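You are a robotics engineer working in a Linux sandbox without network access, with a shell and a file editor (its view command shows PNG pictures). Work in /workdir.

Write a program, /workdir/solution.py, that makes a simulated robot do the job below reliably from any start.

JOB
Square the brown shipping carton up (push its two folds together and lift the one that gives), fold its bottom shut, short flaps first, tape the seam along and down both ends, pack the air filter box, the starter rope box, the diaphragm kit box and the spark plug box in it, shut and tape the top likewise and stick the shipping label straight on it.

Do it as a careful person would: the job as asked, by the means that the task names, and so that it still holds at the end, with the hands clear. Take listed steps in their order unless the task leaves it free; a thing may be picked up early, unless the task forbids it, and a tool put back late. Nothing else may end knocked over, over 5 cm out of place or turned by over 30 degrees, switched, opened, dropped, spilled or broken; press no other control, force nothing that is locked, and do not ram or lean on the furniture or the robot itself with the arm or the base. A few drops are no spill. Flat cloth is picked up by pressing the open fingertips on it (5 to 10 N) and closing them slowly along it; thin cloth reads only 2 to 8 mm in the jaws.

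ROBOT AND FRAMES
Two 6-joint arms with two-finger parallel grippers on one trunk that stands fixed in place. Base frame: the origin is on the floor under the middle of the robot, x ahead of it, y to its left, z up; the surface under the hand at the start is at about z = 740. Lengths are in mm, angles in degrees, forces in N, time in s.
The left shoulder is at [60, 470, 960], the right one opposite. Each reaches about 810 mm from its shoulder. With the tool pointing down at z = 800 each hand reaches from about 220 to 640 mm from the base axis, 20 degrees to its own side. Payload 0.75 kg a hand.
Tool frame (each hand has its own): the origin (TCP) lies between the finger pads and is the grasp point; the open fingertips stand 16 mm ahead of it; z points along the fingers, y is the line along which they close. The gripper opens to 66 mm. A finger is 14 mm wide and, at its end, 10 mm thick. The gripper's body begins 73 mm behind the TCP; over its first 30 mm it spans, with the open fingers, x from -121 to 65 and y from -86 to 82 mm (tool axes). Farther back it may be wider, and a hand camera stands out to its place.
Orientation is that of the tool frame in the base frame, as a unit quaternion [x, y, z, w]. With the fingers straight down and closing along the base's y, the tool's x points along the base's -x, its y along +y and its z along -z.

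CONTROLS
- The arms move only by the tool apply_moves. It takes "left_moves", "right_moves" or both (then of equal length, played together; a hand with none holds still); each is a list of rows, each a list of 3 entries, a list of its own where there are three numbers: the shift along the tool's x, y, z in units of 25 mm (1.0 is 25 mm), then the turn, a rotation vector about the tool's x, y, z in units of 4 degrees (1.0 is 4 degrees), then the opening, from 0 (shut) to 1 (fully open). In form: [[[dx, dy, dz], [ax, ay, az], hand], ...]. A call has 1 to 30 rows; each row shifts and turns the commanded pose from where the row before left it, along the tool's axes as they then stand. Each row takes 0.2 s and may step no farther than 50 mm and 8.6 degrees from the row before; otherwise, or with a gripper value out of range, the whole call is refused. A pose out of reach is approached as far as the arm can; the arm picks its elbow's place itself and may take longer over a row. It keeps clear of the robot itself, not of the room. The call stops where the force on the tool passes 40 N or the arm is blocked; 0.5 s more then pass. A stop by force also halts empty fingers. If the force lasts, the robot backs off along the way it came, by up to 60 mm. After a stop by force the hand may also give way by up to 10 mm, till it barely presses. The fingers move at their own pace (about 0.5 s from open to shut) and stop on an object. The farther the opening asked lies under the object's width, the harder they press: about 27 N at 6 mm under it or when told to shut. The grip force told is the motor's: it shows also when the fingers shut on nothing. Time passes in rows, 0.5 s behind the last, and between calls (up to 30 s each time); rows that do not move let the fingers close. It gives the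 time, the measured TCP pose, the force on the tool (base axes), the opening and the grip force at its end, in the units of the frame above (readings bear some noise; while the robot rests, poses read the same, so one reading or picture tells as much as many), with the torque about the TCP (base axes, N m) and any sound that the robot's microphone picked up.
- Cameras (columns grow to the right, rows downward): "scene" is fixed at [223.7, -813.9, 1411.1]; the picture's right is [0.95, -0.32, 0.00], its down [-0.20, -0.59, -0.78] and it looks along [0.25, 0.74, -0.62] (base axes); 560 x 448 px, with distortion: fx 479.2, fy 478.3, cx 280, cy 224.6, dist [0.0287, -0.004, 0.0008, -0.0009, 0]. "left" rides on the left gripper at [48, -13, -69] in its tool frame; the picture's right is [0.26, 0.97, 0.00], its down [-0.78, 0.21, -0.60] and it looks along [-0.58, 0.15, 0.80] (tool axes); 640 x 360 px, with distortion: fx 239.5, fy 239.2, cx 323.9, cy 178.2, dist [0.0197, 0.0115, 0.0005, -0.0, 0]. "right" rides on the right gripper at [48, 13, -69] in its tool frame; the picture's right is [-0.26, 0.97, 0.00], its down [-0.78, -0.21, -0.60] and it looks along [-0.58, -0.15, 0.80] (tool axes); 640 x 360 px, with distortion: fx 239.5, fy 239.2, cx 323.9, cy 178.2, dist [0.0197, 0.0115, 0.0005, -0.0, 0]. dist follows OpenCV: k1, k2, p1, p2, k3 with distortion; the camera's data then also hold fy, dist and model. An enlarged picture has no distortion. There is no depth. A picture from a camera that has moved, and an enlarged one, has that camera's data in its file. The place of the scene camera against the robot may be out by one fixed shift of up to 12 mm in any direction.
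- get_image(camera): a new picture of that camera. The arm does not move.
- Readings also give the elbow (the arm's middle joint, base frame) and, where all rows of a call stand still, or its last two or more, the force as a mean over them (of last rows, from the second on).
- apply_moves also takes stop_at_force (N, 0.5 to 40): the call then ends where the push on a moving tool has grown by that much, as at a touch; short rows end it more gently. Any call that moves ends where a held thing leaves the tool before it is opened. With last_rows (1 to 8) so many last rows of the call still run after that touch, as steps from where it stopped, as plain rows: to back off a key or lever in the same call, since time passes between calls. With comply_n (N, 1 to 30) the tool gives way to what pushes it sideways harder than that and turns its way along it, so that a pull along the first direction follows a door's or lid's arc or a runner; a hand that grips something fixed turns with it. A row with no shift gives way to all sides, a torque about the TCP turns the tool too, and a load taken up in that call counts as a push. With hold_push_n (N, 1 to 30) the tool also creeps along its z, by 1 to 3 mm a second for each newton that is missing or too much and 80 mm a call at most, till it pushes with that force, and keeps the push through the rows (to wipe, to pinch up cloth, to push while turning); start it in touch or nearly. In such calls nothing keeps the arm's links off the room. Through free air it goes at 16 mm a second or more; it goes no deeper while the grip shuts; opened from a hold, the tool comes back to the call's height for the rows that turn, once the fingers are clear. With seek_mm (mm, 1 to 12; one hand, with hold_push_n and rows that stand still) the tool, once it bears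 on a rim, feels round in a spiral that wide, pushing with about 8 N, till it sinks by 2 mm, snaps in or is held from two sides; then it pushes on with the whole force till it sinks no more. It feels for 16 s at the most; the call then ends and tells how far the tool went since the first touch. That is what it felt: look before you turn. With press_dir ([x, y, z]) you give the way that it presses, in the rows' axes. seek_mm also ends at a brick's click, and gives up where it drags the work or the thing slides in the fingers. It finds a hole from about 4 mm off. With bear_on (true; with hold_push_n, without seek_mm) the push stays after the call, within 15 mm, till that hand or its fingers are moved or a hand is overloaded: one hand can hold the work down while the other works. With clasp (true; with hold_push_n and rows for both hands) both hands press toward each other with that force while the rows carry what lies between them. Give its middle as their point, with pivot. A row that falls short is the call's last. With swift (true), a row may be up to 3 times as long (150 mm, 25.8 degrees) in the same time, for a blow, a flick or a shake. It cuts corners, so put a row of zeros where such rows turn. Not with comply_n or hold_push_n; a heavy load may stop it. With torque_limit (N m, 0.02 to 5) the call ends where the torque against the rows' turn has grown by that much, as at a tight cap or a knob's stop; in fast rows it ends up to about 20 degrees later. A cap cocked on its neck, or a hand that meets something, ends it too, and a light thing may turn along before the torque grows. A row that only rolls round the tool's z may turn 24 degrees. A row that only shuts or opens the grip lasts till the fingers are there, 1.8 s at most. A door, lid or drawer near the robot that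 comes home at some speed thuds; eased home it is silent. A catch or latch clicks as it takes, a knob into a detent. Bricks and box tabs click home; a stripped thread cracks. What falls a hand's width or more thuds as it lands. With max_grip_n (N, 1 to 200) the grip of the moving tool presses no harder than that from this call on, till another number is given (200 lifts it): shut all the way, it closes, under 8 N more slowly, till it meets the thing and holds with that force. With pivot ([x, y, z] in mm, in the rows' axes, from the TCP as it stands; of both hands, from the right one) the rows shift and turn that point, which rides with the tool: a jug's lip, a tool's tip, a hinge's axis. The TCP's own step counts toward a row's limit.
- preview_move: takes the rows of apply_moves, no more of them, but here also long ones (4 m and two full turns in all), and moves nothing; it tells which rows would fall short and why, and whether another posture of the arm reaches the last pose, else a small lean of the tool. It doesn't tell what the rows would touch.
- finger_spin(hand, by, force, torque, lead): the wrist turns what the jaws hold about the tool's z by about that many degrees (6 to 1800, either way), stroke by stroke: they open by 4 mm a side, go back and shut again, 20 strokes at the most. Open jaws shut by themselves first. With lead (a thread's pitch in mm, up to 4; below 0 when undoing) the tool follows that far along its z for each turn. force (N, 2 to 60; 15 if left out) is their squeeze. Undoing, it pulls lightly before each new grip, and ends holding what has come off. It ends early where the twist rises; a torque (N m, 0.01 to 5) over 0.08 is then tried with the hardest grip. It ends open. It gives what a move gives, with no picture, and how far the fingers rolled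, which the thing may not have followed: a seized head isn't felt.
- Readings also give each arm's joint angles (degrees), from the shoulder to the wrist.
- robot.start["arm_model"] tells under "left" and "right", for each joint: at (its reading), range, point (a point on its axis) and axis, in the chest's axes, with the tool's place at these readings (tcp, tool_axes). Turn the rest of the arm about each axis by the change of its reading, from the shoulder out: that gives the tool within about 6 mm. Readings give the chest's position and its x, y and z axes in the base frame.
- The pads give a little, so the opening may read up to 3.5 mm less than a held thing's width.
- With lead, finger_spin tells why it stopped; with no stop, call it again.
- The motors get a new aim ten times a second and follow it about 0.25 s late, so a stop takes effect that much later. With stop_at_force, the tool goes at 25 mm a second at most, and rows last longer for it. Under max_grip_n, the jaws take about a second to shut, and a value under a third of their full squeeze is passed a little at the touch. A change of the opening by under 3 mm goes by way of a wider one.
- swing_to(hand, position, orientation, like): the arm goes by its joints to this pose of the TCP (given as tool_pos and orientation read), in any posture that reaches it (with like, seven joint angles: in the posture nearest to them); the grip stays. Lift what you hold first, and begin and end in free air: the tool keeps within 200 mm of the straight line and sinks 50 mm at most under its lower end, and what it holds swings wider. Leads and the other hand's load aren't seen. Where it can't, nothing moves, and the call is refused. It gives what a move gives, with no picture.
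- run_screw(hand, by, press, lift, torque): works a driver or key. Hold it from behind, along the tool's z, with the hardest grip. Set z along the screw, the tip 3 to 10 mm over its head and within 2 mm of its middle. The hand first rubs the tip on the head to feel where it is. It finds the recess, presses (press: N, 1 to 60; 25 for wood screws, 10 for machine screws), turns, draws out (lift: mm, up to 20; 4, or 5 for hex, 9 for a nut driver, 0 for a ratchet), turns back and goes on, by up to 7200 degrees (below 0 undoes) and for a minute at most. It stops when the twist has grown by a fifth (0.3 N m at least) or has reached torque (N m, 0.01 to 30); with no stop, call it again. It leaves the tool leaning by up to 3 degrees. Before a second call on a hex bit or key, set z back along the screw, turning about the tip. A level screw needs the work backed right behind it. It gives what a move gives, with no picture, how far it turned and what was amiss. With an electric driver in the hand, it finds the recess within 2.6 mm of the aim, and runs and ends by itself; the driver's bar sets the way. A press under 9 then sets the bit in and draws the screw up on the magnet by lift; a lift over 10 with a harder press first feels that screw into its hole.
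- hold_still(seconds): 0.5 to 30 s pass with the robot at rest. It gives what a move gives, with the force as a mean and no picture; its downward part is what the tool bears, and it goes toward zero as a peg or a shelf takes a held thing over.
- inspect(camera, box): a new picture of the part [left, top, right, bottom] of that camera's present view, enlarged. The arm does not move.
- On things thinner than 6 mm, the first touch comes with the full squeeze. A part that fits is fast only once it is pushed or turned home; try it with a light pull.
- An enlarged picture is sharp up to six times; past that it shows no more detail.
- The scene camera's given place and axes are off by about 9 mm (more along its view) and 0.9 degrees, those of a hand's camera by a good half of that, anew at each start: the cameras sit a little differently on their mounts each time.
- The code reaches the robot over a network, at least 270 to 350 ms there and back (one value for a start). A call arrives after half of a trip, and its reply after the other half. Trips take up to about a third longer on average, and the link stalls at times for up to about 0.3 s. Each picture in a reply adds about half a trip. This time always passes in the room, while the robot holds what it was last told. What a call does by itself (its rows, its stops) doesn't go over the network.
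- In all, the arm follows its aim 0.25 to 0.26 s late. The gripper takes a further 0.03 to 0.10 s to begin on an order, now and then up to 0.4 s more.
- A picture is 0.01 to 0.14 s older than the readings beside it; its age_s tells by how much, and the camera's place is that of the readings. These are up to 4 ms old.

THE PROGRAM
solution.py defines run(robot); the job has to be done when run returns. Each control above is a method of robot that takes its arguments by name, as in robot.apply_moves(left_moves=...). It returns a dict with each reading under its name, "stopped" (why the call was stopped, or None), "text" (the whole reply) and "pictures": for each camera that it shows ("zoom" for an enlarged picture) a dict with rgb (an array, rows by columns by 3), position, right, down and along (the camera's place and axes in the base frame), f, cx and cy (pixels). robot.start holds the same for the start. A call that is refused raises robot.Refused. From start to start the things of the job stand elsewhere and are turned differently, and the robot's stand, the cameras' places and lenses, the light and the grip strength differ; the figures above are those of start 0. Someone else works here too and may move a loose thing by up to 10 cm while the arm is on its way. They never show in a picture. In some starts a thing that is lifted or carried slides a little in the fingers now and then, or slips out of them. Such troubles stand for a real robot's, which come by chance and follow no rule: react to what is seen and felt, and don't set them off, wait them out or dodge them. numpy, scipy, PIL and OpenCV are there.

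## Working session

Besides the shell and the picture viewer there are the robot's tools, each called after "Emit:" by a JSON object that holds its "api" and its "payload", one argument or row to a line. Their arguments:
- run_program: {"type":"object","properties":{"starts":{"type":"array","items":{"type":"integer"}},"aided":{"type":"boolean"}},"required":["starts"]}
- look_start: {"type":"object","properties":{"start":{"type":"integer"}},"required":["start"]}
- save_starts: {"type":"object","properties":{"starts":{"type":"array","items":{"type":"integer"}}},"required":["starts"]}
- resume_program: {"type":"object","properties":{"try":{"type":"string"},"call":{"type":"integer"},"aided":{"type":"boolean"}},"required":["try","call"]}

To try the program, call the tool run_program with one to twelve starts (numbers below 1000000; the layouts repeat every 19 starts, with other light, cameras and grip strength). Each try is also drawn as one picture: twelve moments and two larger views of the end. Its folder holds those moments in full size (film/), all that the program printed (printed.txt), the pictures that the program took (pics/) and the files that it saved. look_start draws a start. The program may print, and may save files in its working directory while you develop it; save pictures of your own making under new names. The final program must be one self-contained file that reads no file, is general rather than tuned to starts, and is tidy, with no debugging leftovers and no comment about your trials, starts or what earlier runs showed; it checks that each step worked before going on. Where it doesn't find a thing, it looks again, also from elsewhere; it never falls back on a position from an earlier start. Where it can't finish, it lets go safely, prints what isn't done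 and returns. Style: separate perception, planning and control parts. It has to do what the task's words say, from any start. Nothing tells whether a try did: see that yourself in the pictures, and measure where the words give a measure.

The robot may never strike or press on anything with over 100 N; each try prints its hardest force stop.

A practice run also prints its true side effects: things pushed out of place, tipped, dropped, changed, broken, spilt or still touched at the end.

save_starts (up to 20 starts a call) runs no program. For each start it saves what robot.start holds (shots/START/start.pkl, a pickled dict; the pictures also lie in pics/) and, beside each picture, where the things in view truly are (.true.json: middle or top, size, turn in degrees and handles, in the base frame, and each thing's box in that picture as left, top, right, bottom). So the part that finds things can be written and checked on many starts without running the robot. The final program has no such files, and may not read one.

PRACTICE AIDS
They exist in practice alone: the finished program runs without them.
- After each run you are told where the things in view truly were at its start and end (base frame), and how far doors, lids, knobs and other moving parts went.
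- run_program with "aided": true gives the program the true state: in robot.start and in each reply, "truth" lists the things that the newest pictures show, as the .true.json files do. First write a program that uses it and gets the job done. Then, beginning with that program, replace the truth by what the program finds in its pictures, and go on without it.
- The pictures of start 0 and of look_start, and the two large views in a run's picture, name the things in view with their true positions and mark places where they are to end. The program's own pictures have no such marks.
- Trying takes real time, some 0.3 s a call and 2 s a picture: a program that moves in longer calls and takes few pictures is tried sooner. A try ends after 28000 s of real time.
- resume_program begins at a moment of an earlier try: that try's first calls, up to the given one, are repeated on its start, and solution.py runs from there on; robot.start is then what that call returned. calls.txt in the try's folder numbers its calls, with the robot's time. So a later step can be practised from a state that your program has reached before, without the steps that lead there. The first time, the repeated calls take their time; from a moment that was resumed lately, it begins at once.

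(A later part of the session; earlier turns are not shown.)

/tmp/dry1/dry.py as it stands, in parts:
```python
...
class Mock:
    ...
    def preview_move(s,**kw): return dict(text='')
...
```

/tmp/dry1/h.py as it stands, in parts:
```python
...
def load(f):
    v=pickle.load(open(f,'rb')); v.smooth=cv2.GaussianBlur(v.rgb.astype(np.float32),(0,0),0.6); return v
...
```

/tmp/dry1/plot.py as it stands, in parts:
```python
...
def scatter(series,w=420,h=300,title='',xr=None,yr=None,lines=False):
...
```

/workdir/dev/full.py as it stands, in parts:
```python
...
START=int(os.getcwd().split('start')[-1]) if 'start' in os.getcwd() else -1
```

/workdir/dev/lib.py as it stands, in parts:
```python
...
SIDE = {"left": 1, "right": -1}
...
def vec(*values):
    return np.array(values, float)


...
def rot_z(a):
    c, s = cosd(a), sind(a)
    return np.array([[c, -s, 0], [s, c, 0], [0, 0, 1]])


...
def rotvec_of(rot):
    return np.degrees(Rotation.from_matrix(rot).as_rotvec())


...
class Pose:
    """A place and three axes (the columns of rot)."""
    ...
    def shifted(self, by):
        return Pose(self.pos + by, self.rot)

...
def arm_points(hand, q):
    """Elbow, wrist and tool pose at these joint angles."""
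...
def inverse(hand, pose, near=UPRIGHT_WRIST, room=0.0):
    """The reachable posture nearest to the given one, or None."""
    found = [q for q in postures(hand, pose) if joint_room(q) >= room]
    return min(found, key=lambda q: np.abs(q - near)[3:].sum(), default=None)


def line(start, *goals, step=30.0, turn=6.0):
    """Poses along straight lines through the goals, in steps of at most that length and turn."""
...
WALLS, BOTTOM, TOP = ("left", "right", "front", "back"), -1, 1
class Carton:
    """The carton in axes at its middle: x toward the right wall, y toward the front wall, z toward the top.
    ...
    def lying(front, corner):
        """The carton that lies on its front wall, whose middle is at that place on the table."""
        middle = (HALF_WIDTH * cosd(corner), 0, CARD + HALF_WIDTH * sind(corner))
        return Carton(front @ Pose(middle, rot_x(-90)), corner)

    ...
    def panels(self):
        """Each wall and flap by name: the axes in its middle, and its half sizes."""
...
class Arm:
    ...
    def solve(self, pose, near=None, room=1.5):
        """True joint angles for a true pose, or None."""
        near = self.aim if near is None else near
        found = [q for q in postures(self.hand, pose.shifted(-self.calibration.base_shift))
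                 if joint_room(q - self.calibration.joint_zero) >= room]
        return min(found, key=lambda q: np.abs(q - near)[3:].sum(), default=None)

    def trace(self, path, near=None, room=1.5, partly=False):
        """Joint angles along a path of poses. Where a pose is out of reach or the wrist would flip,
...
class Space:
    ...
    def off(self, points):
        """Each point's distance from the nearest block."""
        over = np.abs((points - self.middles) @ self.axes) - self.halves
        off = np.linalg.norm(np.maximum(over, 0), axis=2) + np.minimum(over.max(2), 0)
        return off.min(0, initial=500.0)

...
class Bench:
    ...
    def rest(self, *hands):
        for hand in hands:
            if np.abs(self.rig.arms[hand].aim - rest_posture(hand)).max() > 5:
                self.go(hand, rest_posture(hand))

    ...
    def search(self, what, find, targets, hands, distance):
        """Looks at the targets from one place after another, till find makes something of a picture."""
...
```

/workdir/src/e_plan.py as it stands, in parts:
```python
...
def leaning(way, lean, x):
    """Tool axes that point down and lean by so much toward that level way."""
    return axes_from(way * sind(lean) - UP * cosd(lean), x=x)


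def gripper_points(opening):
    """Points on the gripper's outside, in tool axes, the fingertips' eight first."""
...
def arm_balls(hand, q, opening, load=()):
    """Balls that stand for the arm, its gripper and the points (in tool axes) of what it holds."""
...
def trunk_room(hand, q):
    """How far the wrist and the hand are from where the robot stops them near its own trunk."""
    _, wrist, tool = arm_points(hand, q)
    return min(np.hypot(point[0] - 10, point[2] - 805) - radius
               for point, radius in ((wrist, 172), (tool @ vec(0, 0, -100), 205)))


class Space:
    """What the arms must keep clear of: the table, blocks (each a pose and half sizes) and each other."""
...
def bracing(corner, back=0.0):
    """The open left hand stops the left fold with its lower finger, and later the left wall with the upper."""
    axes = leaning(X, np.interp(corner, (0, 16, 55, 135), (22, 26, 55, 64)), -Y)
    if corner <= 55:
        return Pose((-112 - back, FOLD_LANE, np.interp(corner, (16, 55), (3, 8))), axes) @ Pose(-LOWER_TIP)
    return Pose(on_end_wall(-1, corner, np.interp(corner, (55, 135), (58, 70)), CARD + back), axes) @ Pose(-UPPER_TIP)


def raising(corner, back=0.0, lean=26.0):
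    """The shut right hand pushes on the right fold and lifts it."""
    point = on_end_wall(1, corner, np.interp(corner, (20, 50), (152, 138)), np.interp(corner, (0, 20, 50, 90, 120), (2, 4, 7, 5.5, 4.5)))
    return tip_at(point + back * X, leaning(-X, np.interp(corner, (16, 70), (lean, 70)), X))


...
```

View /workdir/v/a.png

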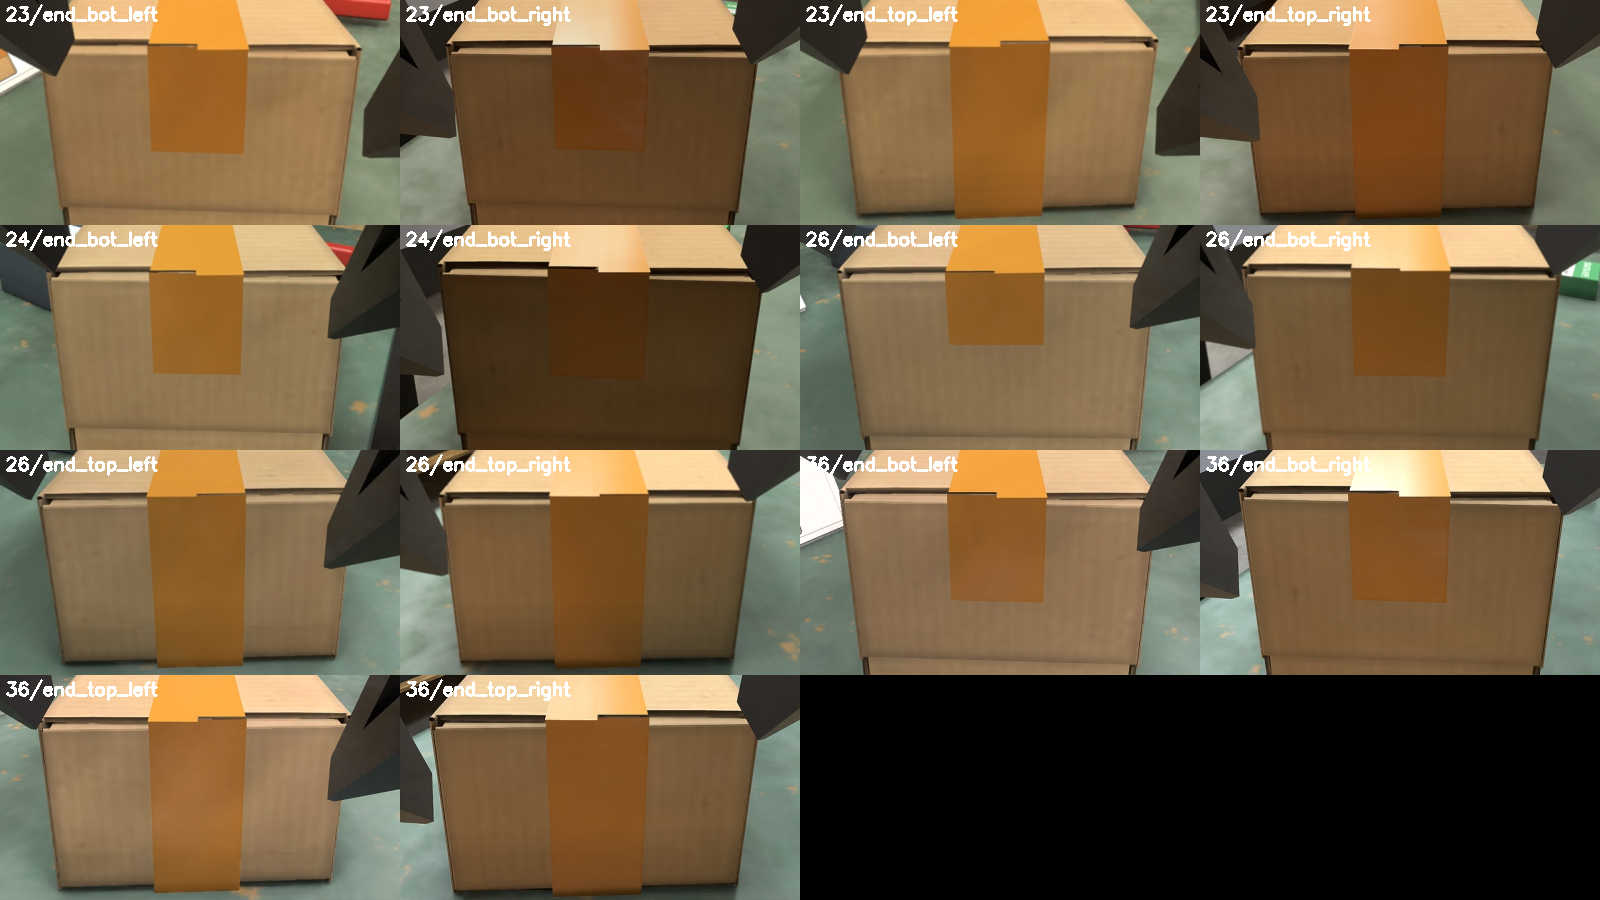

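```bash
cd /workdir/dev; grep -A1 -E "^#(1[4-6][0-9]) " ../runs/063_start21/log.txt | grep -v "^--" | cut -c1-200 | sed -n '4,30p'; echo; grep -E "^#(16[1-9]) " ../runs/063_start19/log.txt | cut -c1-200; grep -h "see_carton" ../runs/06[13]_*/notes.txt | grep "Z\[5" | cut -c1-90 | awk '{print $6,$7,$8,$9,$10,$11,$12,$13}' | tr '\n' ';'; ls ../runs/063_start21/film ../runs/063_start23/film
```

```text
#143 apply_moves {} rows=[8, 8] t=288.5 L[426.7, 90.8, 765.4] F[-1.4, 10.1, 5.5] w45.4 R[332.7, -219.7, 870.8] F[-5.7, -12.9, 10.3] w0.0 stop=None
#144 apply_moves {} rows=[20, 20] t=293.5 L[449.7, 149.5, 770.4] F[-6.0, 3.0, 14.9] w42.8 R[402.2, -52.0, 871.3] F[-10.1, -18.3, 16.5] w0.0 stop=None
#145 apply_moves {} rows=[14, 14] t=297.2 L[433.0, 118.1, 778.9] F[5.0, -1.5, -5.3] w44.7 R[362.6, -128.7, 901.3] F[2.8, 2.7, -3.1] w0.0 stop=None
#146 apply_moves {} rows=[15, 15] t=301.2 L[438.7, 132.3, 780.5] F[3.7, -2.5, -3.1] w44.9 R[346.3, -170.5, 899.6] F[2.7, 2.6, -4.2] w0.0 stop=None
#147 apply_moves {} rows=[22] t=306.8 L[303.3, 107.3, 1056.6] F[3.1, -5.1, 1.6] w65.9 R[345.8, -170.8, 900.0] F[2.7, 1.7, -3.0] w0.0 stop=None
#148 get_image {'camera': 'left'}
#149 apply_moves {} rows=[22] t=312.8 L[303.0, 108.0, 1056.5] F[2.7, -4.4, 0.6] w65.9 R[294.8, -166.7, 1055.1] F[3.2, 5.1, 1.1] w65.5 stop=None
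#150 get_image {'camera': 'right'}
#151 apply_moves {} rows=[15] t=318.3 L[437.6, 113.9, 840.0] F[1.6, -0.4, 1.3] w45.0 R[294.4, -166.5, 1054.2] F[2.8, 3.2, 1.8] w65.5 stop=None
#152 apply_moves {} rows=[10] t=321.4 L[437.1, 114.5, 838.2] F[0.8, -0.6, 0.7] w45.0 R[452.2, -210.1, 1060.1] F[4.3, 3.5, 0.4] w0.0 stop=None
#153 swing_to {'hand': 'right', 'position': [413.9732787114482, -201.85861031781488, 1032.9521648610175], 'like': [32.73026449171735, -7.947786718730153, 0.0, 131.40468654582227, -57.61884446445222, -
#154 apply_moves {} rows=[6] t=325.0 L[436.7, 114.6, 837.4] F[-0.3, -0.3, 1.6] w45.0 R[341.7, -195.7, 931.5] F[1.0, 0.4, 3.0] w0.0 stop=None
#155 apply_moves {} rows=[1, 1] t=326.1 L[433.2, 112.1, 835.9] F[0.3, -0.7, 1.9] w45.0 R[340.9, -196.4, 928.7] F[-0.7, 1.3, 2.4] w0.0 stop=None
#156 apply_moves {} rows=[1, 1] t=327.2 L[434.6, 115.4, 833.0] F[-1.2, 0.2, 2.0] w45.0 R[343.3, -197.5, 932.1] F[-0.9, 0.0, -3.0] w0.0 stop=None
#157 apply_moves {} rows=[1, 1] t=328.2 L[434.5, 115.5, 832.5] F[-0.3, -0.4, 1.5] w45.0 R[343.4, -198.6, 931.1] F[3.7, 1.7, -2.5] w0.0 stop=None
#158 apply_moves {} rows=[10, 10] t=331.1 L[427.9, 97.6, 781.1] F[-5.0, 3.6, 4.5] w45.3 R[349.5, -180.4, 880.6] F[-3.6, -4.7, 1.7] w0.0 stop=None
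#159 apply_moves {} rows=[15, 15] t=335.5 L[460.5, 160.2, 771.0] F[-1.3, 2.0, 1.7] w44.3 R[419.8, -60.8, 850.8] F[-1.8, -3.1, 2.8] w0.6 stop=stopped in row 15 (right hand): the force on the tool passe
   stops so far: 1, the hardest at 40 N | stopped in row 15 (right hand): the force on the tool passed its limit at 40 N (the readings are from after the stop); the commanded pose is now the measured 
#160 apply_moves {} rows=[2] t=337.3 L[461.2, 162.0, 770.6] F[-3.0, 0.7, 2.7] w51.9 R[420.3, -61.2, 852.1] F[-1.1, -3.2, 2.6] w0.0 stop=None
   stops so far: 1, the hardest at 40 N
#161 apply_moves {} rows=[8] t=339.7 L[464.6, 177.1, 829.6] F[7.3, -0.5, -9.8] w51.4 R[421.5, -58.0, 863.5] F[-3.4, -4.2, 11.1] w0.0 stop=None
   stops so far: 1, the hardest at 40 N
#162 apply_moves {} rows=[2] t=341.0 L[465.0, 177.5, 831.4] F[5.1, -1.0, -6.9] w51.8 R[423.3, -59.9, 862.7] F[-1.0, -3.4, 6.8] w7.7 stop=None
   stops so far: 1, the hardest at 40 N
#163 apply_moves {} rows=[8] t=343.5 L[465.3, 176.7, 836.1] F[5.2, 0.1, -4.3] w52.0 R[414.4, -73.9, 924.6] F[-0.2, -1.0, -4.3] w7.8 stop=None
   stops so far: 1, the hardest at 40 N
#164 apply_moves {} rows=[11] t=346.6 L[350.9, 479.1, 1041.1] F[3.4, 0.5, 1.3] w52.4 R[414.8, -73.3, 926.4] F[0.2, 0.8, -3.8] w7.8 stop=None

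#161 apply_moves {} rows=[24] t=353.6 L[358.7, 39.2, 862.1] F[0.9, -0.6, 1.5] w44.8 R[274.5, -232.3, 1056.3] F[1.6, 0.8, 0.1] w66.1 stop=None
#162 apply_moves {} rows=[14] t=357.3 L[358.8, 39.8, 861.1] F[-0.2, 0.0, 1.9] w44.8 R[433.1, -285.6, 939.9] F[-4.6, -0.5, 0.7] w0.0 stop=None
#163 apply_moves {} rows=[1, 1] t=358.3 L[360.3, 38.8, 854.2] F[-3.0, 3.5, 1.2] w44.8 R[433.6, -285.7, 938.7] F[-3.8, 0.6, 1.9] w0.0 stop=None
#164 apply_moves {} rows=[1, 1] t=359.4 L[358.2, 38.8, 851.1] F[1.1, -1.1, 1.8] w44.8 R[432.3, -285.8, 935.4] F[0.9, -0.1, 2.3] w0.0 stop=None
#165 apply_moves {} rows=[1] t=360.4 L[357.8, 39.7, 849.8] F[1.1, -0.7, 2.1] w44.8 R[432.2, -285.8, 935.2] F[0.6, 0.9, 1.9] w0.0 stop=None
#166 apply_moves {} rows=[10, 10] t=363.4 L[362.5, 19.6, 794.7] F[-3.6, 6.9, 4.1] w45.0 R[428.8, -267.7, 886.0] F[6.1, -1.2, -2.4] w0.0 stop=None
#167 apply_moves {} rows=[16, 16] t=367.6 L[354.4, 74.4, 788.4] F[-0.8, 0.1, 27.8] w42.7 R[410.8, -146.2, 856.2] F[-5.9, -18.2, 24.8] w0.0 stop=None
#168 apply_moves {} rows=[14, 14] t=371.3 L[359.1, 35.9, 795.2] F[-1.7, 1.6, -4.7] w45.0 R[417.6, -228.9, 891.3] F[-1.6, -0.7, -3.4] w0.0 stop=None
#169 apply_moves {} rows=[15, 15] t=375.2 L[355.2, 49.9, 794.6] F[3.8, -4.3, -4.6] w45.1 R[428.4, -272.5, 889.8] F[-5.2, -0.3, 1.0] w0.0 stop=None
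K[433 43 817] y-96 Z[57 -6] c79 B[0;K[434 50 818] y-96 Z[57 -6] c86 B[0;K[434 50 818] y-96 Z[57 -6] c86 B[0;K[408 34 819] y-88 Z[57 2] c87 B[90;K[445 35 817] y-96 Z[57 -6] c78 B[0;K[448 41 818] y-96 Z[57 -6] c86 B[0;K[448 41 818] y-96 Z[57 -6] c86 B[0;K[406 26 819] y-91 Z[57 -1] c88 B[90;K[396 93 818] y-90 Z[57 0] c79 B[0;K[396 98 818] y-91 Z[57 -1] c86 B[0;K[396 98 818] y-91 Z[57 -1] c86 B[0;K[415 33 819] y-89 Z[57 1] c87 B[90;K[ 401 -124 818] y-74 Z[55 16] c79;K[ 401 -121 818] y-74 Z[55 16] c87;K[ 401 -121 818] y-74 Z[55 16] c87;K[393 -79 818] y-97 Z[57 -7] c79 B[0;K[402 22 819] y-99 Z[57 -9] c91 B[-0;K[402 22 819] y-99 Z[57 -9] c91 B[-0;K[411 28 819] y-89 Z[57 1] c87 B[90;K[414 30 819] y-90 Z[57 0] c88 B[90;K[375 -67 818] y-89 Z[57 1] c79 B[0;K[375 -68 818] y-89 Z[57 1] c87 B[0;K[375 -68 818] y-89 Z[57 1] c87 B[0;K[408 30 819] y-90 Z[57 0] c89 B[90;K[ 411 -117 818] y-89 Z[57 1] c79;K[ 413 -118 819] y-89 Z[57 1] c87;K[ 413 -118 819] y-89 Z[57 1] c87;K[408 29 819] y-92 Z[57 -2] c87 B[90;../runs/063_start21/film:
00_0s.png
01_36s.png
02_68s.png
03_94s.png
04_131s.png
05_165s.png
06_212s.png
07_272s.png
08_336s.png
09_391s.png
10_462s.png
11_534s.png

../runs/063_start23/film:
00_0s.png
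01_591s.png
02_808s.png
03_1003s.png
04_1070s.png
05_1240s.png
06_1536s.png
07_1575s.png
08_1600s.png
09_1625s.png
10_1729s.png
11_1822s.png
```

```bash
cd /workdir/dev; cat > t_g.py <<'E'
from h import *
im=cv2.imread('../runs/063_start21/film/08_336s.png'); print(im.shape)
# side drawing of both hands at the end of the overbend
W=np.full((500,900,3),255,np.uint8)
def px(p): return (int(450+1.8*p[0]),int(460-1.8*p[2]))
for c,col in((135,(0,160,0)),(143,(0,0,220))):
    K=Carton.lying(Pose(),c)
    for n in WALLS:
        P,hf=K.panels()[n]; a,b=P@vec(-hf[0],0,0),P@vec(hf[0],0,0); cv2.line(W,px(a),px(b),col,1)
    for P,o in((bracing(c),45),(raising(c),0)):
        for p in P@gripper_points(o): cv2.circle(W,px(p),2,col,-1)
    print(c,'left low',(bracing(c)@gripper_points(45))[:,2].min().round(),'right pts to back wall',Space([K.panels()['back']]).off(raising(c)@gripper_points(0)).round()[:24])
cv2.line(W,(0,460),(900,460),(0,0,0),1)
im=cv2.resize(im,(int(im.shape[1]*500/im.shape[0]),500)); cv2.imwrite('../v/a.png',np.hstack([im,W]))
E
python3 t_g.py
```

```text
(400, 640, 3)
135 left low -12.0 right pts to back wall [16. 16. 16. 16. 10. 10. 10. 10. 45. 45. 45. 45. 36. 36. 36. 36. 75. 75. 75. 75. 66. 66. 66. 66.]
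143 left low -19.0 right pts to back wall [16. 16. 16. 16. 11. 11. 11. 11. 45. 45. 45. 45. 37. 37. 37. 37. 76. 76. 76. 76. 68. 68. 68. 68.]
```

View /workdir/v/a.png

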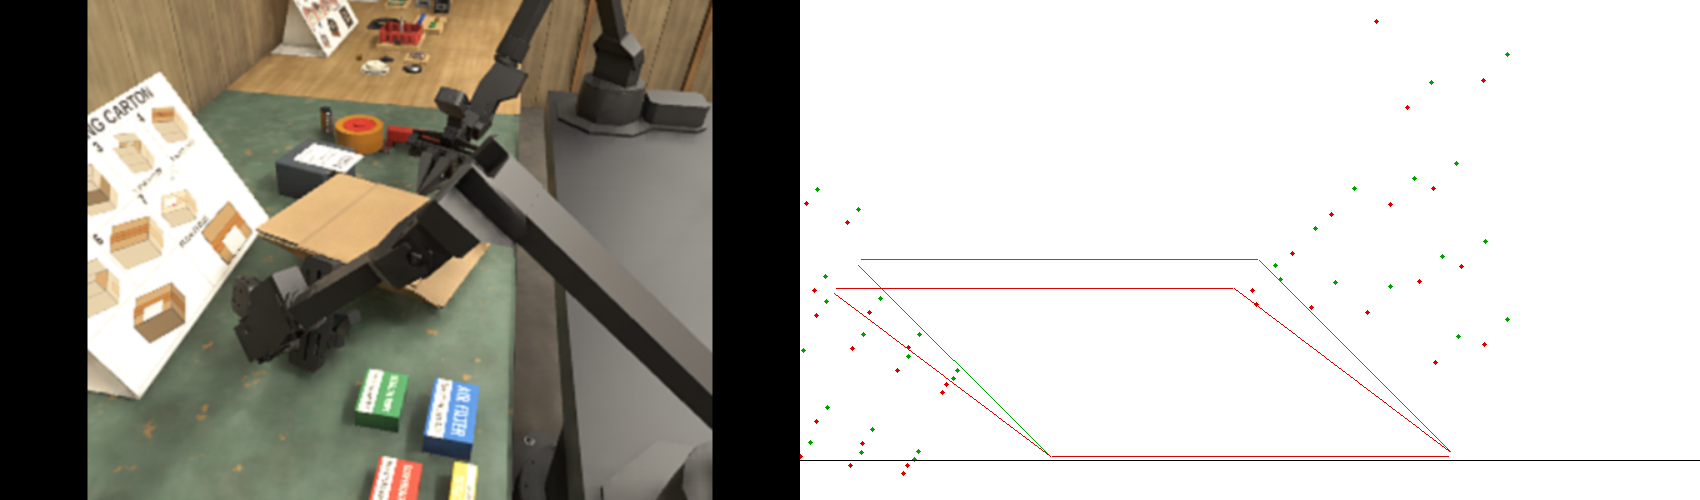

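```bash
cd /workdir; cat > solution.py <<'E'
import sys; sys.path.insert(0,'/workdir/dev')
from full import *
def run(robot):
    rig=Rig(robot); job=Job(rig); job.rest(*HANDS)
    hand='left' if START%2 else 'right'; arm=rig.arms[hand]; rng=np.random.default_rng(START); out=[]; t0=time.time()
    while len(out)<330 and time.time()-t0<420:
        way=rot_z(rng.uniform(-180,180))@X; lean=rng.uniform(0,85)
        R=leaning(way,lean,way if lean<60 else UP)@rot_z(rng.uniform(-180,180))
        P=Pose((440,rng.uniform(-150,480)*SIDE[hand],rng.choice([rng.uniform(755,830),rng.uniform(755,1000)])),R)
        path=[P.shifted(-10*k*X) for k in range(29)]
        q=arm.solve(P,UPRIGHT_WRIST,8)
        if q is None or q[4]<15 or abs(q[3])>130: continue
        tr=arm.trace(path,q,partly=True)
        if trunk_room(hand,tr[-1])>40: continue
        last=arm.ordered; rows=[]
        for p in path:
            s=last.inv()@p; last=p; rows.append([(s.pos/25).tolist(),(rotvec_of(s.rot)/4).tolist(),1.0])
        try: r=robot.preview_move(**{hand+'_moves':rows})
        except robot.Refused as e: print(e); continue
        if len(out)<3: print(r['text'][:700])
        out.append((hand,P.pos,P.rot,tr,r['text']))
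    pickle.dump(out,open('probe.pkl','wb')); print(len(out))
E
```

```text
(no output)
```

Emit:
{"api": "run_program", "payload": {
  "starts": [2,3]
}}

```text
start 2: the program ran to its end; ended at 117 s after 332 calls; force stops 0; side effects: none; picture: runs/064_start2/film.png
truly, at the start (base frame, mm): brown shipping carton middle [403.0, -22.0, 742.0], turned -111.0 degrees; air filter box middle [307.0, 298.0, 757.0], turned 37.0 degrees; brown shipping carton inside top [362.0, -6.0, 818.0], turned -111.0 degrees; starter rope box middle [542.0, 251.0, 755.0], turned 91.0 degrees; diaphragm kit box middle [619.0, 77.0, 751.0], turned 90.0 degrees; spark plug box middle [429.0, 226.0, 753.0], turned 176.0 degrees; shipping label middle [604.0, -196.0, 815.0], turned -105.0 degrees; brown shipping carton left bottom flap middle [336.0, 41.0, 748.0], turned to 0.0 degrees (shut 90.0, open 0.0); brown shipping carton back bottom flap middle [267.0, -130.0, 751.0], turned to 0.0 degrees (shut 90.0, open 0.0); brown shipping carton front bottom flap middle [320.0, 10.0, 742.0], turned to 0.0 degrees (shut 90.0, open 0.0); brown shipping carton left wall middle [416.0, 11.0, 748.0], turned to 2.0 degrees (shut 90.0, open 0.0); brown shipping carton right bottom flap middle [258.0, -164.0, 744.0], turned to -0.0 degrees (shut 90.0, open 0.0); brown shipping carton back wall middle [350.0, -162.0, 751.0], turned to 178.0 degrees (shut 90.0, open 0.0); brown shipping carton right wall middle [337.0, -195.0, 744.0], turned to 2.0 degrees (shut 90.0, open 0.0); brown shipping carton left top flap middle [495.0, -19.0, 748.0], turned to 0.0 degrees (shut 90.0, open 0.0); brown shipping carton back top flap middle [433.0, -193.0, 751.0], turned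 to 0.0 degrees (shut 90.0, open 0.0)
truly, at the end (base frame, mm): brown shipping carton middle [403.0, -22.0, 742.0], turned -111.0 degrees; air filter box middle [307.0, 298.0, 757.0], turned 37.0 degrees; brown shipping carton inside top [362.0, -6.0, 818.0], turned -111.0 degrees; starter rope box middle [542.0, 251.0, 755.0], turned 91.0 degrees; diaphragm kit box middle [619.0, 77.0, 751.0], turned 90.0 degrees; spark plug box middle [429.0, 226.0, 753.0], turned 176.0 degrees; shipping label middle [604.0, -196.0, 815.0], turned -105.0 degrees; red tape gun middle [556.0, -412.0, 769.0], turned -5.0 degrees; brown shipping carton right top flap middle [417.0, -225.0, 744.0], turned to -0.0 degrees (shut 90.0, open 0.0); brown shipping carton back top flap middle [433.0, -193.0, 751.0], turned to 0.0 degrees (shut 90.0, open 0.0); brown shipping carton back wall middle [350.0, -162.0, 751.0], turned to 178.0 degrees (shut 90.0, open 0.0)
truly, parts that move: brown shipping carton left bottom flap turns from 90 (shut) to 0 (open) degrees: 0 at the start, 0 to 0 on the way, 0 at the end; brown shipping carton back bottom flap turns from 90 (shut) to 0 (open) degrees: 0 at the start, 0 to 0 on the way, 0 at the end; brown shipping carton front bottom flap turns from 90 (shut) to 0 (open) degrees: 0 at the start, 0 to 0 on the way, 0 at the end; brown shipping carton left wall turns from 90 (shut) to 0 (open) degrees: 2 at the start, 2 to 2 on the way, 2 at the end; brown shipping carton right bottom flap turns from 90 (shut) to 0 (open) degrees: -0 at the start, -0 to -0 on the way, -0 at the end; brown shipping carton back wall turns from 90 (shut) to 0 (open) degrees: 178 at the start, 178 to 178 on the way, 178 at the end; brown shipping carton right wall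 turns from 90 (shut) to 0 (open) degrees: 2 at the start, 2 to 2 on the way, 2 at the end; brown shipping carton left top flap turns from 90 (shut) to 0 (open) degrees: 0 at the start, 0 to 0 on the way, 0 at the end
right hand would fall short: row 25, 26, 27, 28, 29 (row 25: the arm would meet the robot's body; short by 9.0 mm and 0.0 degrees; no clear posture reaches the last pose from here)
right hand would fall short: row 15, 16, 17, 18, 19, 20, 21, 22, 23, 24, 25, 26, 27, 28, 29 (row 15: the arm would meet the robot's body; short by 13.0 mm and 0.0 degrees; no clear posture reaches the last pose from here)
right hand would fall short: row 20, 21, 22, 23, 24, 25, 26, 27, 28, 29 (row 20: the arm would meet the robot's body; short by 7.0 mm and 0.0 degrees; no clear posture reaches the last pose from here)
330

start 3: the program ran to its end; ended at 112 s after 332 calls; force stops 0; side effects: none; picture: runs/064_start3/film.png
truly, at the start (base frame, mm): brown shipping carton middle [317.0, -72.0, 742.0], turned -107.0 degrees; air filter box middle [346.0, 281.0, 757.0], turned -125.0 degrees; brown shipping carton inside top [274.0, -58.0, 818.0], turned -107.0 degrees; starter rope box middle [387.0, 149.0, 755.0], turned -76.0 degrees; diaphragm kit box middle [494.0, 47.0, 751.0], turned -125.0 degrees; spark plug box middle [497.0, 154.0, 753.0], turned 115.0 degrees; shipping label middle [515.0, -258.0, 815.0], turned -99.0 degrees; brown shipping carton back wall middle [273.0, -215.0, 751.0], turned to 178.0 degrees (shut 90.0, open 0.0); brown shipping carton back top flap middle [357.0, -241.0, 751.0], turned to 0.0 degrees (shut 90.0, open 0.0); brown shipping carton left wall middle [327.0, -38.0, 748.0], turned to 2.0 degrees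 (shut 90.0, open 0.0); brown shipping carton front top flap middle [402.0, -98.0, 742.0], turned to 0.0 degrees (shut 90.0, open 0.0); brown shipping carton back bottom flap middle [188.0, -189.0, 751.0], turned to 0.0 degrees (shut 90.0, open 0.0); brown shipping carton left top flap middle [408.0, -63.0, 748.0], turned to 0.0 degrees (shut 90.0, open 0.0); brown shipping carton left bottom flap middle [246.0, -13.0, 748.0], turned to 0.0 degrees (shut 90.0, open 0.0); brown shipping carton front bottom flap middle [232.0, -45.0, 742.0], turned to 0.0 degrees (shut 90.0, open 0.0); label feeder middle [540.0, -262.0, 777.0], turned -99.0 degrees
truly, at the end (base frame, mm): brown shipping carton middle [317.0, -72.0, 742.0], turned -107.0 degrees; air filter box middle [346.0, 281.0, 757.0], turned -125.0 degrees; brown shipping carton inside top [274.0, -58.0, 818.0], turned -107.0 degrees; starter rope box middle [387.0, 149.0, 755.0], turned -76.0 degrees; diaphragm kit box middle [494.0, 47.0, 751.0], turned -125.0 degrees; spark plug box middle [497.0, 154.0, 753.0], turned 115.0 degrees; shipping label middle [515.0, -258.0, 815.0], turned -99.0 degrees; red tape gun middle [450.0, -465.0, 769.0], turned -6.0 degrees; brown shipping carton right top flap middle [343.0, -273.0, 744.0], turned to -0.0 degrees (shut 90.0, open 0.0); brown shipping carton back top flap middle [357.0, -241.0, 751.0], turned to 0.0 degrees (shut 90.0, open 0.0); label feeder middle [540.0, -262.0, 777.0], turned -99.0 degrees; brown shipping carton back wall middle [273.0, -215.0, 751.0], turned to 178.0 degrees (shut 90.0, open 0.0); brown shipping carton back bottom flap middle [188.0, -189.0, 751.0], turned to 0.0 degrees (shut 90.0, open 0.0)
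truly, parts that move: brown shipping carton back wall turns from 90 (shut) to 0 (open) degrees: 178 at the start, 178 to 178 on the way, 178 at the end; brown shipping carton back top flap turns from 90 (shut) to 0 (open) degrees: 0 at the start, 0 to 0 on the way, 0 at the end; brown shipping carton left wall turns from 90 (shut) to 0 (open) degrees: 2 at the start, 2 to 2 on the way, 2 at the end; brown shipping carton front top flap turns from 90 (shut) to 0 (open) degrees: 0 at the start, 0 to 0 on the way, 0 at the end; brown shipping carton back bottom flap turns from 90 (shut) to 0 (open) degrees: 0 at the start, 0 to 0 on the way, 0 at the end; brown shipping carton left top flap turns from 90 (shut) to 0 (open) degrees: 0 at the start, 0 to 0 on the way, 0 at the end; brown shipping carton left bottom flap turns from 90 (shut) to 0 (open) degrees: 0 at the start, 0 to 0 on the way, 0 at the end; brown shipping carton front bottom flap turns from 90 (shut) to 0 (open) degrees: 0 at the start, 0 to 0 on the way, 0 at the end
every row is in reach
every row is in reach
left hand would fall short: row 24, 25, 26, 27, 28, 29 (row 24: the arm would meet the robot's body; short by 6.0 mm and 0.0 degrees; no clear posture reaches the last pose from here)
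330
```

```bash
cd /workdir/dev; cat > t_tr.py <<'E'
from h import *
D=[]
for k in (2,3):
    for hand,p,R,tr,text in pickle.load(open(f'../runs/064_start{k}/probe.pkl','rb')):
        m=re.search(r"\(row (\d+): ([^;]*); short by ([\d.]+) mm",text)
        if not m: D.append((hand,Pose(p-280*X,R),tr[-1],0)); continue
        n,why,sh=int(m[1]),m[2],float(m[3])
        if 'body' in why and n>2: 
            P=Pose(p-(10*(n-1)-min(sh,10))*X,R); q=inverse(hand,P,tr[n-1])
            if q is not None: D.append((hand,P,q,1))
        elif n>2: D.append((hand,Pose(p-10*(n-2)*X,R),tr[n-2],0))
pickle.dump(D,open('trunk.pkl','wb'))
hit=[d for d in D if d[3]]; print(len(D),len(hit))
r=np.array([trunk_room(d[0],d[2]) for d in hit]); print('old',np.percentile(r,(0,5,25,50,75,95,100)))
import matplotlib; matplotlib.use('Agg'); import matplotlib.pyplot as plt
f,ax=plt.subplots(2,3,figsize=(16,9))
for a,z in zip(ax.T,(0,-100,-200)):
    Pp=np.array([d[1]@vec(0,0,z) for d in hit]); s=np.array([SIDE[d[0]] for d in hit])
    a[0].scatter(Pp[:,0],Pp[:,2],c=r,s=8,cmap='jet'); a[1].scatter(Pp[:,1],Pp[:,0],c=Pp[:,2],s=8,cmap='jet'); a[0].set_title(str(z))
plt.savefig('../v/a.png',dpi=80)
E
python3 t_tr.py
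```

```text
606 515
old [-29.2  -0.4  21.3  34.9  47.4  71.9  85.8]Traceback (most recent call last):
  File "/workdir/dev/t_tr.py", line 15, in <module>
    import matplotlib; matplotlib.use('Agg'); import matplotlib.pyplot as plt
    ^^^^^^^^^^^^^^^^^
ModuleNotFoundError: No module named 'matplotlib'
```

View /workdir/v/a.png

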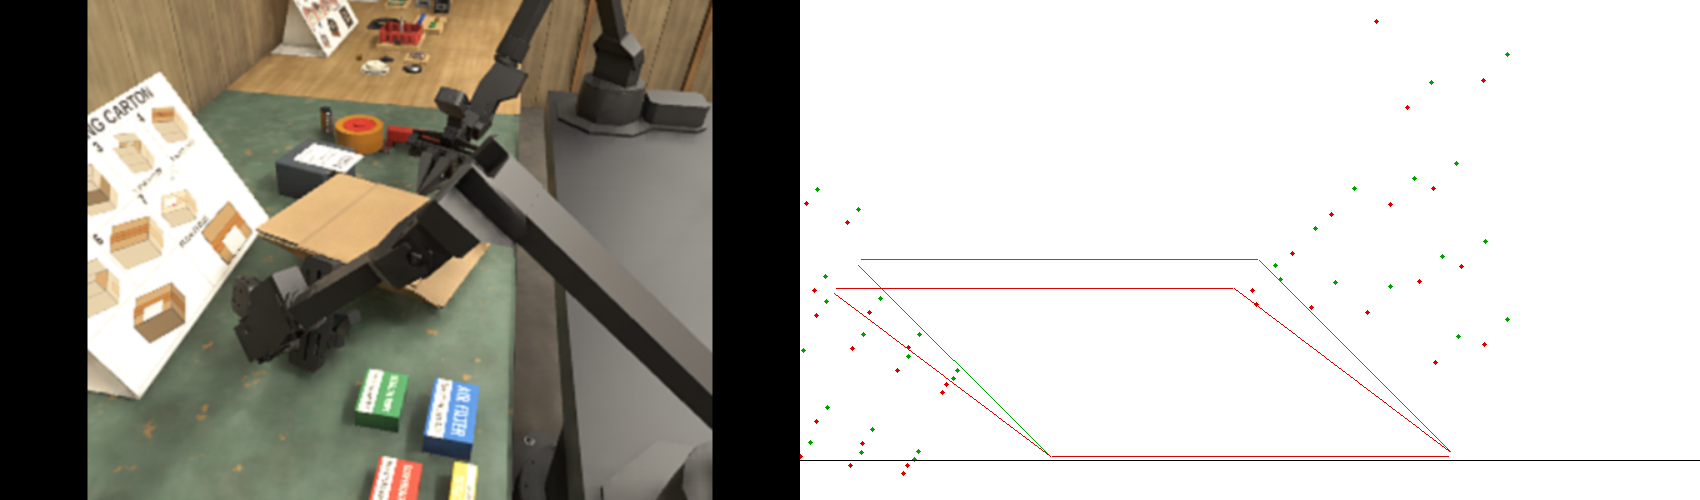

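```bash
cd /workdir/dev; cat > t_tr2.py <<'E'
from h import *
D=pickle.load(open('trunk.pkl','rb')); hit=np.array([d[3] for d in D])>0
T=[d[1] for d in D]; R=np.array([t.rot for t in T]); P=np.array([t.pos for t in T]); EW=np.array([arm_points(d[0],d[2])[:2] for d in D])
def box(p,xb,zb):
    o=np.stack([p[...,0]-xb,p[...,2]-zb],-1); return np.linalg.norm(np.maximum(o,0),axis=-1)+np.minimum(o.max(-1),0)
def room(x,parts=False):
    xb,zb=x[:2]; balls=x[2:-2].reshape(-1,4); out=[]
    for b in balls:
        out.append(np.min([box(P+R@vec(b[0],s*b[1],b[2]),xb,zb) for s in(1,-1)],0)-b[3])
    out.append(box(EW[:,1],xb,zb)-x[-2]); out.append(np.min([box(EW[:,1]+f*(EW[:,0]-EW[:,1]),xb,zb) for f in(.25,.5,.75)],0)-x[-1])
    return np.array(out) if parts else np.min(out,0)
def res(x):
    r=room(x); return np.where(hit,r,np.minimum(r,0))
best=None; rng=np.random.default_rng(0)
x0=vec(130,830, 0,35,5,25, 0,70,-85,35, 55,0,-80,40, -100,0,-120,45, 0,20,-130,50, 60,50)
for k in range(25):
    s=x0+rng.normal(size=len(x0))*(12 if k else 0)
    f=least_squares(lambda x:np.r_[res(x),0.03*(x-x0)],s,loss='soft_l1',f_scale=3,max_nfev=60)
    if best is None or f.cost<best.cost: best=f
x=best.x; print(x[:2],x[2:-2].reshape(-1,4),x[-2:]); r=room(x)
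print(np.percentile(r[hit],(0,1,5,25,50,75,95,99,100)),np.sort(r[~hit])[:6]); print(np.bincount(room(x,True).argmin(0)[hit]))
for i in np.argsort(-np.abs(res(x)))[:10]: print(D[i][0],P[i],R[i][:,2],R[i][:,0],r[i].round(),room(x,True)[:,i].argmin())
E
python3 t_tr2.py
```

```text
[163.9 829.7] [[   0.1   38.8    9.6   19.6]
 [  -0.4   39.4  -50.9   41.2]
 [  73.5   -1.6  -75.6    6. ]
 [ -94.5   -0.  -111.3   39.1]
 [   1.6   49.9 -101.6   48.2]] [39. 69.]
[-21.6 -11.1  -6.9  -2.1   0.1   2.   15.2  54.9  80.2] [-10.9  -6.7  -5.2  -4.7  -3.   -2.4]
[138 161  36  61 105  13   1]
left [187.  395.2 936.4] [-0.1 -0.9 -0.5] [ 0.1  0.5 -0.9] 80.0 2
left [270.  426.1 953.5] [ 0.9  0.2 -0.4] [-0.3  0.9 -0.3] 71.0 4
left [209.  372.6 929.9] [ 0.6 -0.5 -0.6] [-0.8 -0.3 -0.5] 67.0 1
left [286.  456.  997.9] [ 0.9  0.4 -0.2] [ 0.3 -0.2  0.9] 63.0 3
left [240.  352.  945.2] [ 0.5 -0.9 -0.2] [-0.   0.2 -1. ] 60.0 2
right [ 186.  -406.   922.6] [ 0.6 -0.7 -0.4] [-0.2  0.4 -0.9] 55.0 2
right [ 289.  -337.6  918.8] [ 0.5  0.5 -0.6] [0.7 0.2 0.7] 53.0 3
left [244.  363.2 913.1] [ 0.4 -0.6 -0.6] [-0.6 -0.7  0.3] 53.0 1
left [215.  420.5 916.9] [ 0.3 -0.5 -0.8] [-0.7 -0.7  0.2] 44.0 0
right [ 278.  -420.9  878.2] [ 0.5  0.5 -0.7] [-0.1  0.9  0.5] 42.0 1
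```

```bash
cd /workdir/dev; cat > t_tr3.py <<'E'
from h import *
D=pickle.load(open('trunk.pkl','rb')); hit=np.array([d[3] for d in D])>0
B=[arm_balls(d[0],d[2],66) for d in D]; n=len(gripper_points(66))+4+4
Pn=np.array([b[0][:n] for b in B]); rad=B[0][1][:n]
def room(x):
    p=Pn; o=np.stack([p[...,0]-x[0],p[...,2]-x[1]],-1); a=np.linalg.norm(np.maximum(o,0),axis=-1)+np.minimum(o.max(-1),0)
    o=np.stack([np.hypot(p[...,0]-60,np.abs(p[...,1])-470)-x[3],p[...,2]-x[4]],-1); b=np.linalg.norm(np.maximum(o,0),axis=-1)+np.minimum(o.max(-1),0)
    return (np.minimum(a,b)-np.where(rad>0,x[5],x[2])).min(1)
f=least_squares(lambda x:np.where(hit,room(x),np.minimum(room(x),0)),vec(165,830,10,90,980,45),loss='soft_l1',f_scale=4); x=f.x; print(x); r=room(x)
print(np.percentile(r[hit],(0,1,5,25,50,75,90,95,99,100)),np.sort(r[~hit])[:6])
for i in np.argsort(-r*hit)[:14]: print(D[i][0],D[i][1].pos,D[i][1].rot[:,2],D[i][1].rot[:,0],r[i].round())
E
python3 t_tr3.py
```

```text
[225.1 887.  -50.3  96.  279.  -23. ]
[-38.2 -22.4 -13.7  -4.4   0.1   4.1   7.6  15.4  52.5  72.2] [-7.6 -5.3 -2.1 -0.8  0.   0.7]
left [187.  395.2 936.4] [-0.1 -0.9 -0.5] [ 0.1  0.5 -0.9] 72.0
left [270.  426.1 953.5] [ 0.9  0.2 -0.4] [-0.3  0.9 -0.3] 64.0
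left [286.  456.  997.9] [ 0.9  0.4 -0.2] [ 0.3 -0.2  0.9] 61.0
left [209.  372.6 929.9] [ 0.6 -0.5 -0.6] [-0.8 -0.3 -0.5] 58.0
right [ 289.  -337.6  918.8] [ 0.5  0.5 -0.6] [0.7 0.2 0.7] 53.0
right [ 186.  -406.   922.6] [ 0.6 -0.7 -0.4] [-0.2  0.4 -0.9] 53.0
left [240.  352.  945.2] [ 0.5 -0.9 -0.2] [-0.   0.2 -1. ] 51.0
left [244.  363.2 913.1] [ 0.4 -0.6 -0.6] [-0.6 -0.7  0.3] 46.0
left [215.  420.5 916.9] [ 0.3 -0.5 -0.8] [-0.7 -0.7  0.2] 45.0
right [ 278.  -420.9  878.2] [ 0.5  0.5 -0.7] [-0.1  0.9  0.5] 37.0
right [ 169.  -357.7  889.2] [ 0.1  0.2 -1. ] [0.2 1.  0.2] 34.0
right [ 256.  -450.9  830.6] [ 0.2  0.4 -0.9] [ 0.2 -0.9 -0.4] 27.0
left [197.  389.8 863.6] [-0.4  0.1 -0.9] [-0.5 -0.9  0.1] 26.0
right [ 220.  -359.9  801.1] [-0.5  0.7 -0.5] [ 0.9  0.4 -0.2] 25.0
```

```bash
cd /workdir/dev; cat > t_tr3.py <<'E'
from h import *
D=pickle.load(open('trunk.pkl','rb')); hit=np.array([d[3] for d in D])>0
B=[arm_balls(d[0],d[2],66) for d in D]; n=len(gripper_points(66))+4+2
Pn=np.array([b[0][:n] for b in B]); rad=B[0][1][:n]
def room(x):
    p=Pn; o=np.stack([p[...,0]-x[0],p[...,2]-x[1]],-1); a=np.linalg.norm(np.maximum(o,0),axis=-1)+np.minimum(o.max(-1),0)
    o=np.stack([np.hypot(p[...,0]-60,np.abs(p[...,1])-470)-x[2],p[...,2]-x[3]],-1); b=np.linalg.norm(np.maximum(o,0),axis=-1)+np.minimum(o.max(-1),0)
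    return (np.minimum(a,b)-np.where(rad>0,x[4],0)).min(1)
for s in ((175,840,130,1000,35),(175,840,160,900,35)):
    f=least_squares(lambda x:np.where(hit,room(x),np.minimum(room(x),0)),vec(*s),loss='soft_l1',f_scale=6); x=f.x; print(x); r=room(x)
    print(np.percentile(r[hit],(0,1,5,25,50,75,90,95,99,100)),np.sort(r[~hit])[:6])
for i in np.argsort(-r*hit)[:12]: print(D[i][0],D[i][1].pos,D[i][1].rot[:,2],D[i][1].rot[:,0],r[i].round(),D[i][2].round())
E
python3 t_tr3.py
```

```text
[174.5 837.9  89.7 257.8  28.9]
[-38.  -22.2 -13.8  -4.7   0.1   4.2   8.4  16.   52.1  71. ] [-7.4 -6.4 -3.3 -1.2 -0.6 -0.5]
[177.2 827.5 100.8 905.8  34. ]
[-40.7 -22.4 -13.8  -3.3   0.4   3.4   6.2   8.3  13.5  20. ] [-0.5  0.6  0.7  0.8  3.9  5.1]
right [ 345.  -318.2  757.9] [ 0.5 -0.8 -0.1] [ 0.2 -0.1  1. ] 20.0 [ 61.  57. 108. -61.  89. -20.]
left [270.  426.1 953.5] [ 0.9  0.2 -0.4] [-0.3  0.9 -0.3] 18.0 [ 70. -37. 170. -79.  69.  60.]
right [ 319.  -358.1  816.4] [ 0.8 -0.3 -0.5] [-0.4 -0.9 -0.1] 17.0 [ 59.  20. 152. -94.  57.  87.]
left [197.  389.8 863.6] [-0.4  0.1 -0.9] [-0.5 -0.9  0.1] 17.0 [ 26.  -4. 141.   4.  68.  82.]
right [317.   -4.4 852.9] [ 0.9  0.3 -0.2] [ 0.1 -0.8 -0.6] 15.0 [  81.   44.  103. -107.   68.   99.]
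right [310.  -45.2 778.6] [ 0.7 -0.  -0.7] [-0.5 -0.6 -0.6] 14.0 [ 77.  42.  97. -67.  52.  89.]
right [ 169.  -357.7  889.2] [ 0.1  0.2 -1. ] [0.2 1.  0.2] 13.0 [ 38. -40. 159.   8.  50. 133.]
left [215.  420.5 916.9] [ 0.3 -0.5 -0.8] [-0.7 -0.7  0.2] 13.0 [-31. -38. 160.  41.  68.   0.]
right [ 254.  -335.9  828.5] [ 0.3  0.4 -0.9] [-0.7  0.7  0.1] 12.0 [ 21. -11. 163.  84.  16. -10.]
right [ 326.  -194.5  814.4] [ 0.9 -0.3 -0.4] [-0.5 -0.8 -0.4] 12.0 [ 75.  37. 119. -77.  72.  92.]
left [240.  352.  945.2] [ 0.5 -0.9 -0.2] [-0.   0.2 -1. ] 11.0 [ -33.   -9.  172.   84.   82. -165.]
left [199.  410.5 823.5] [-0.4  0.8 -0.5] [-0.8 -0.6 -0.3] 11.0 [ 44.  27. 130. -16.  81. 101.]
```

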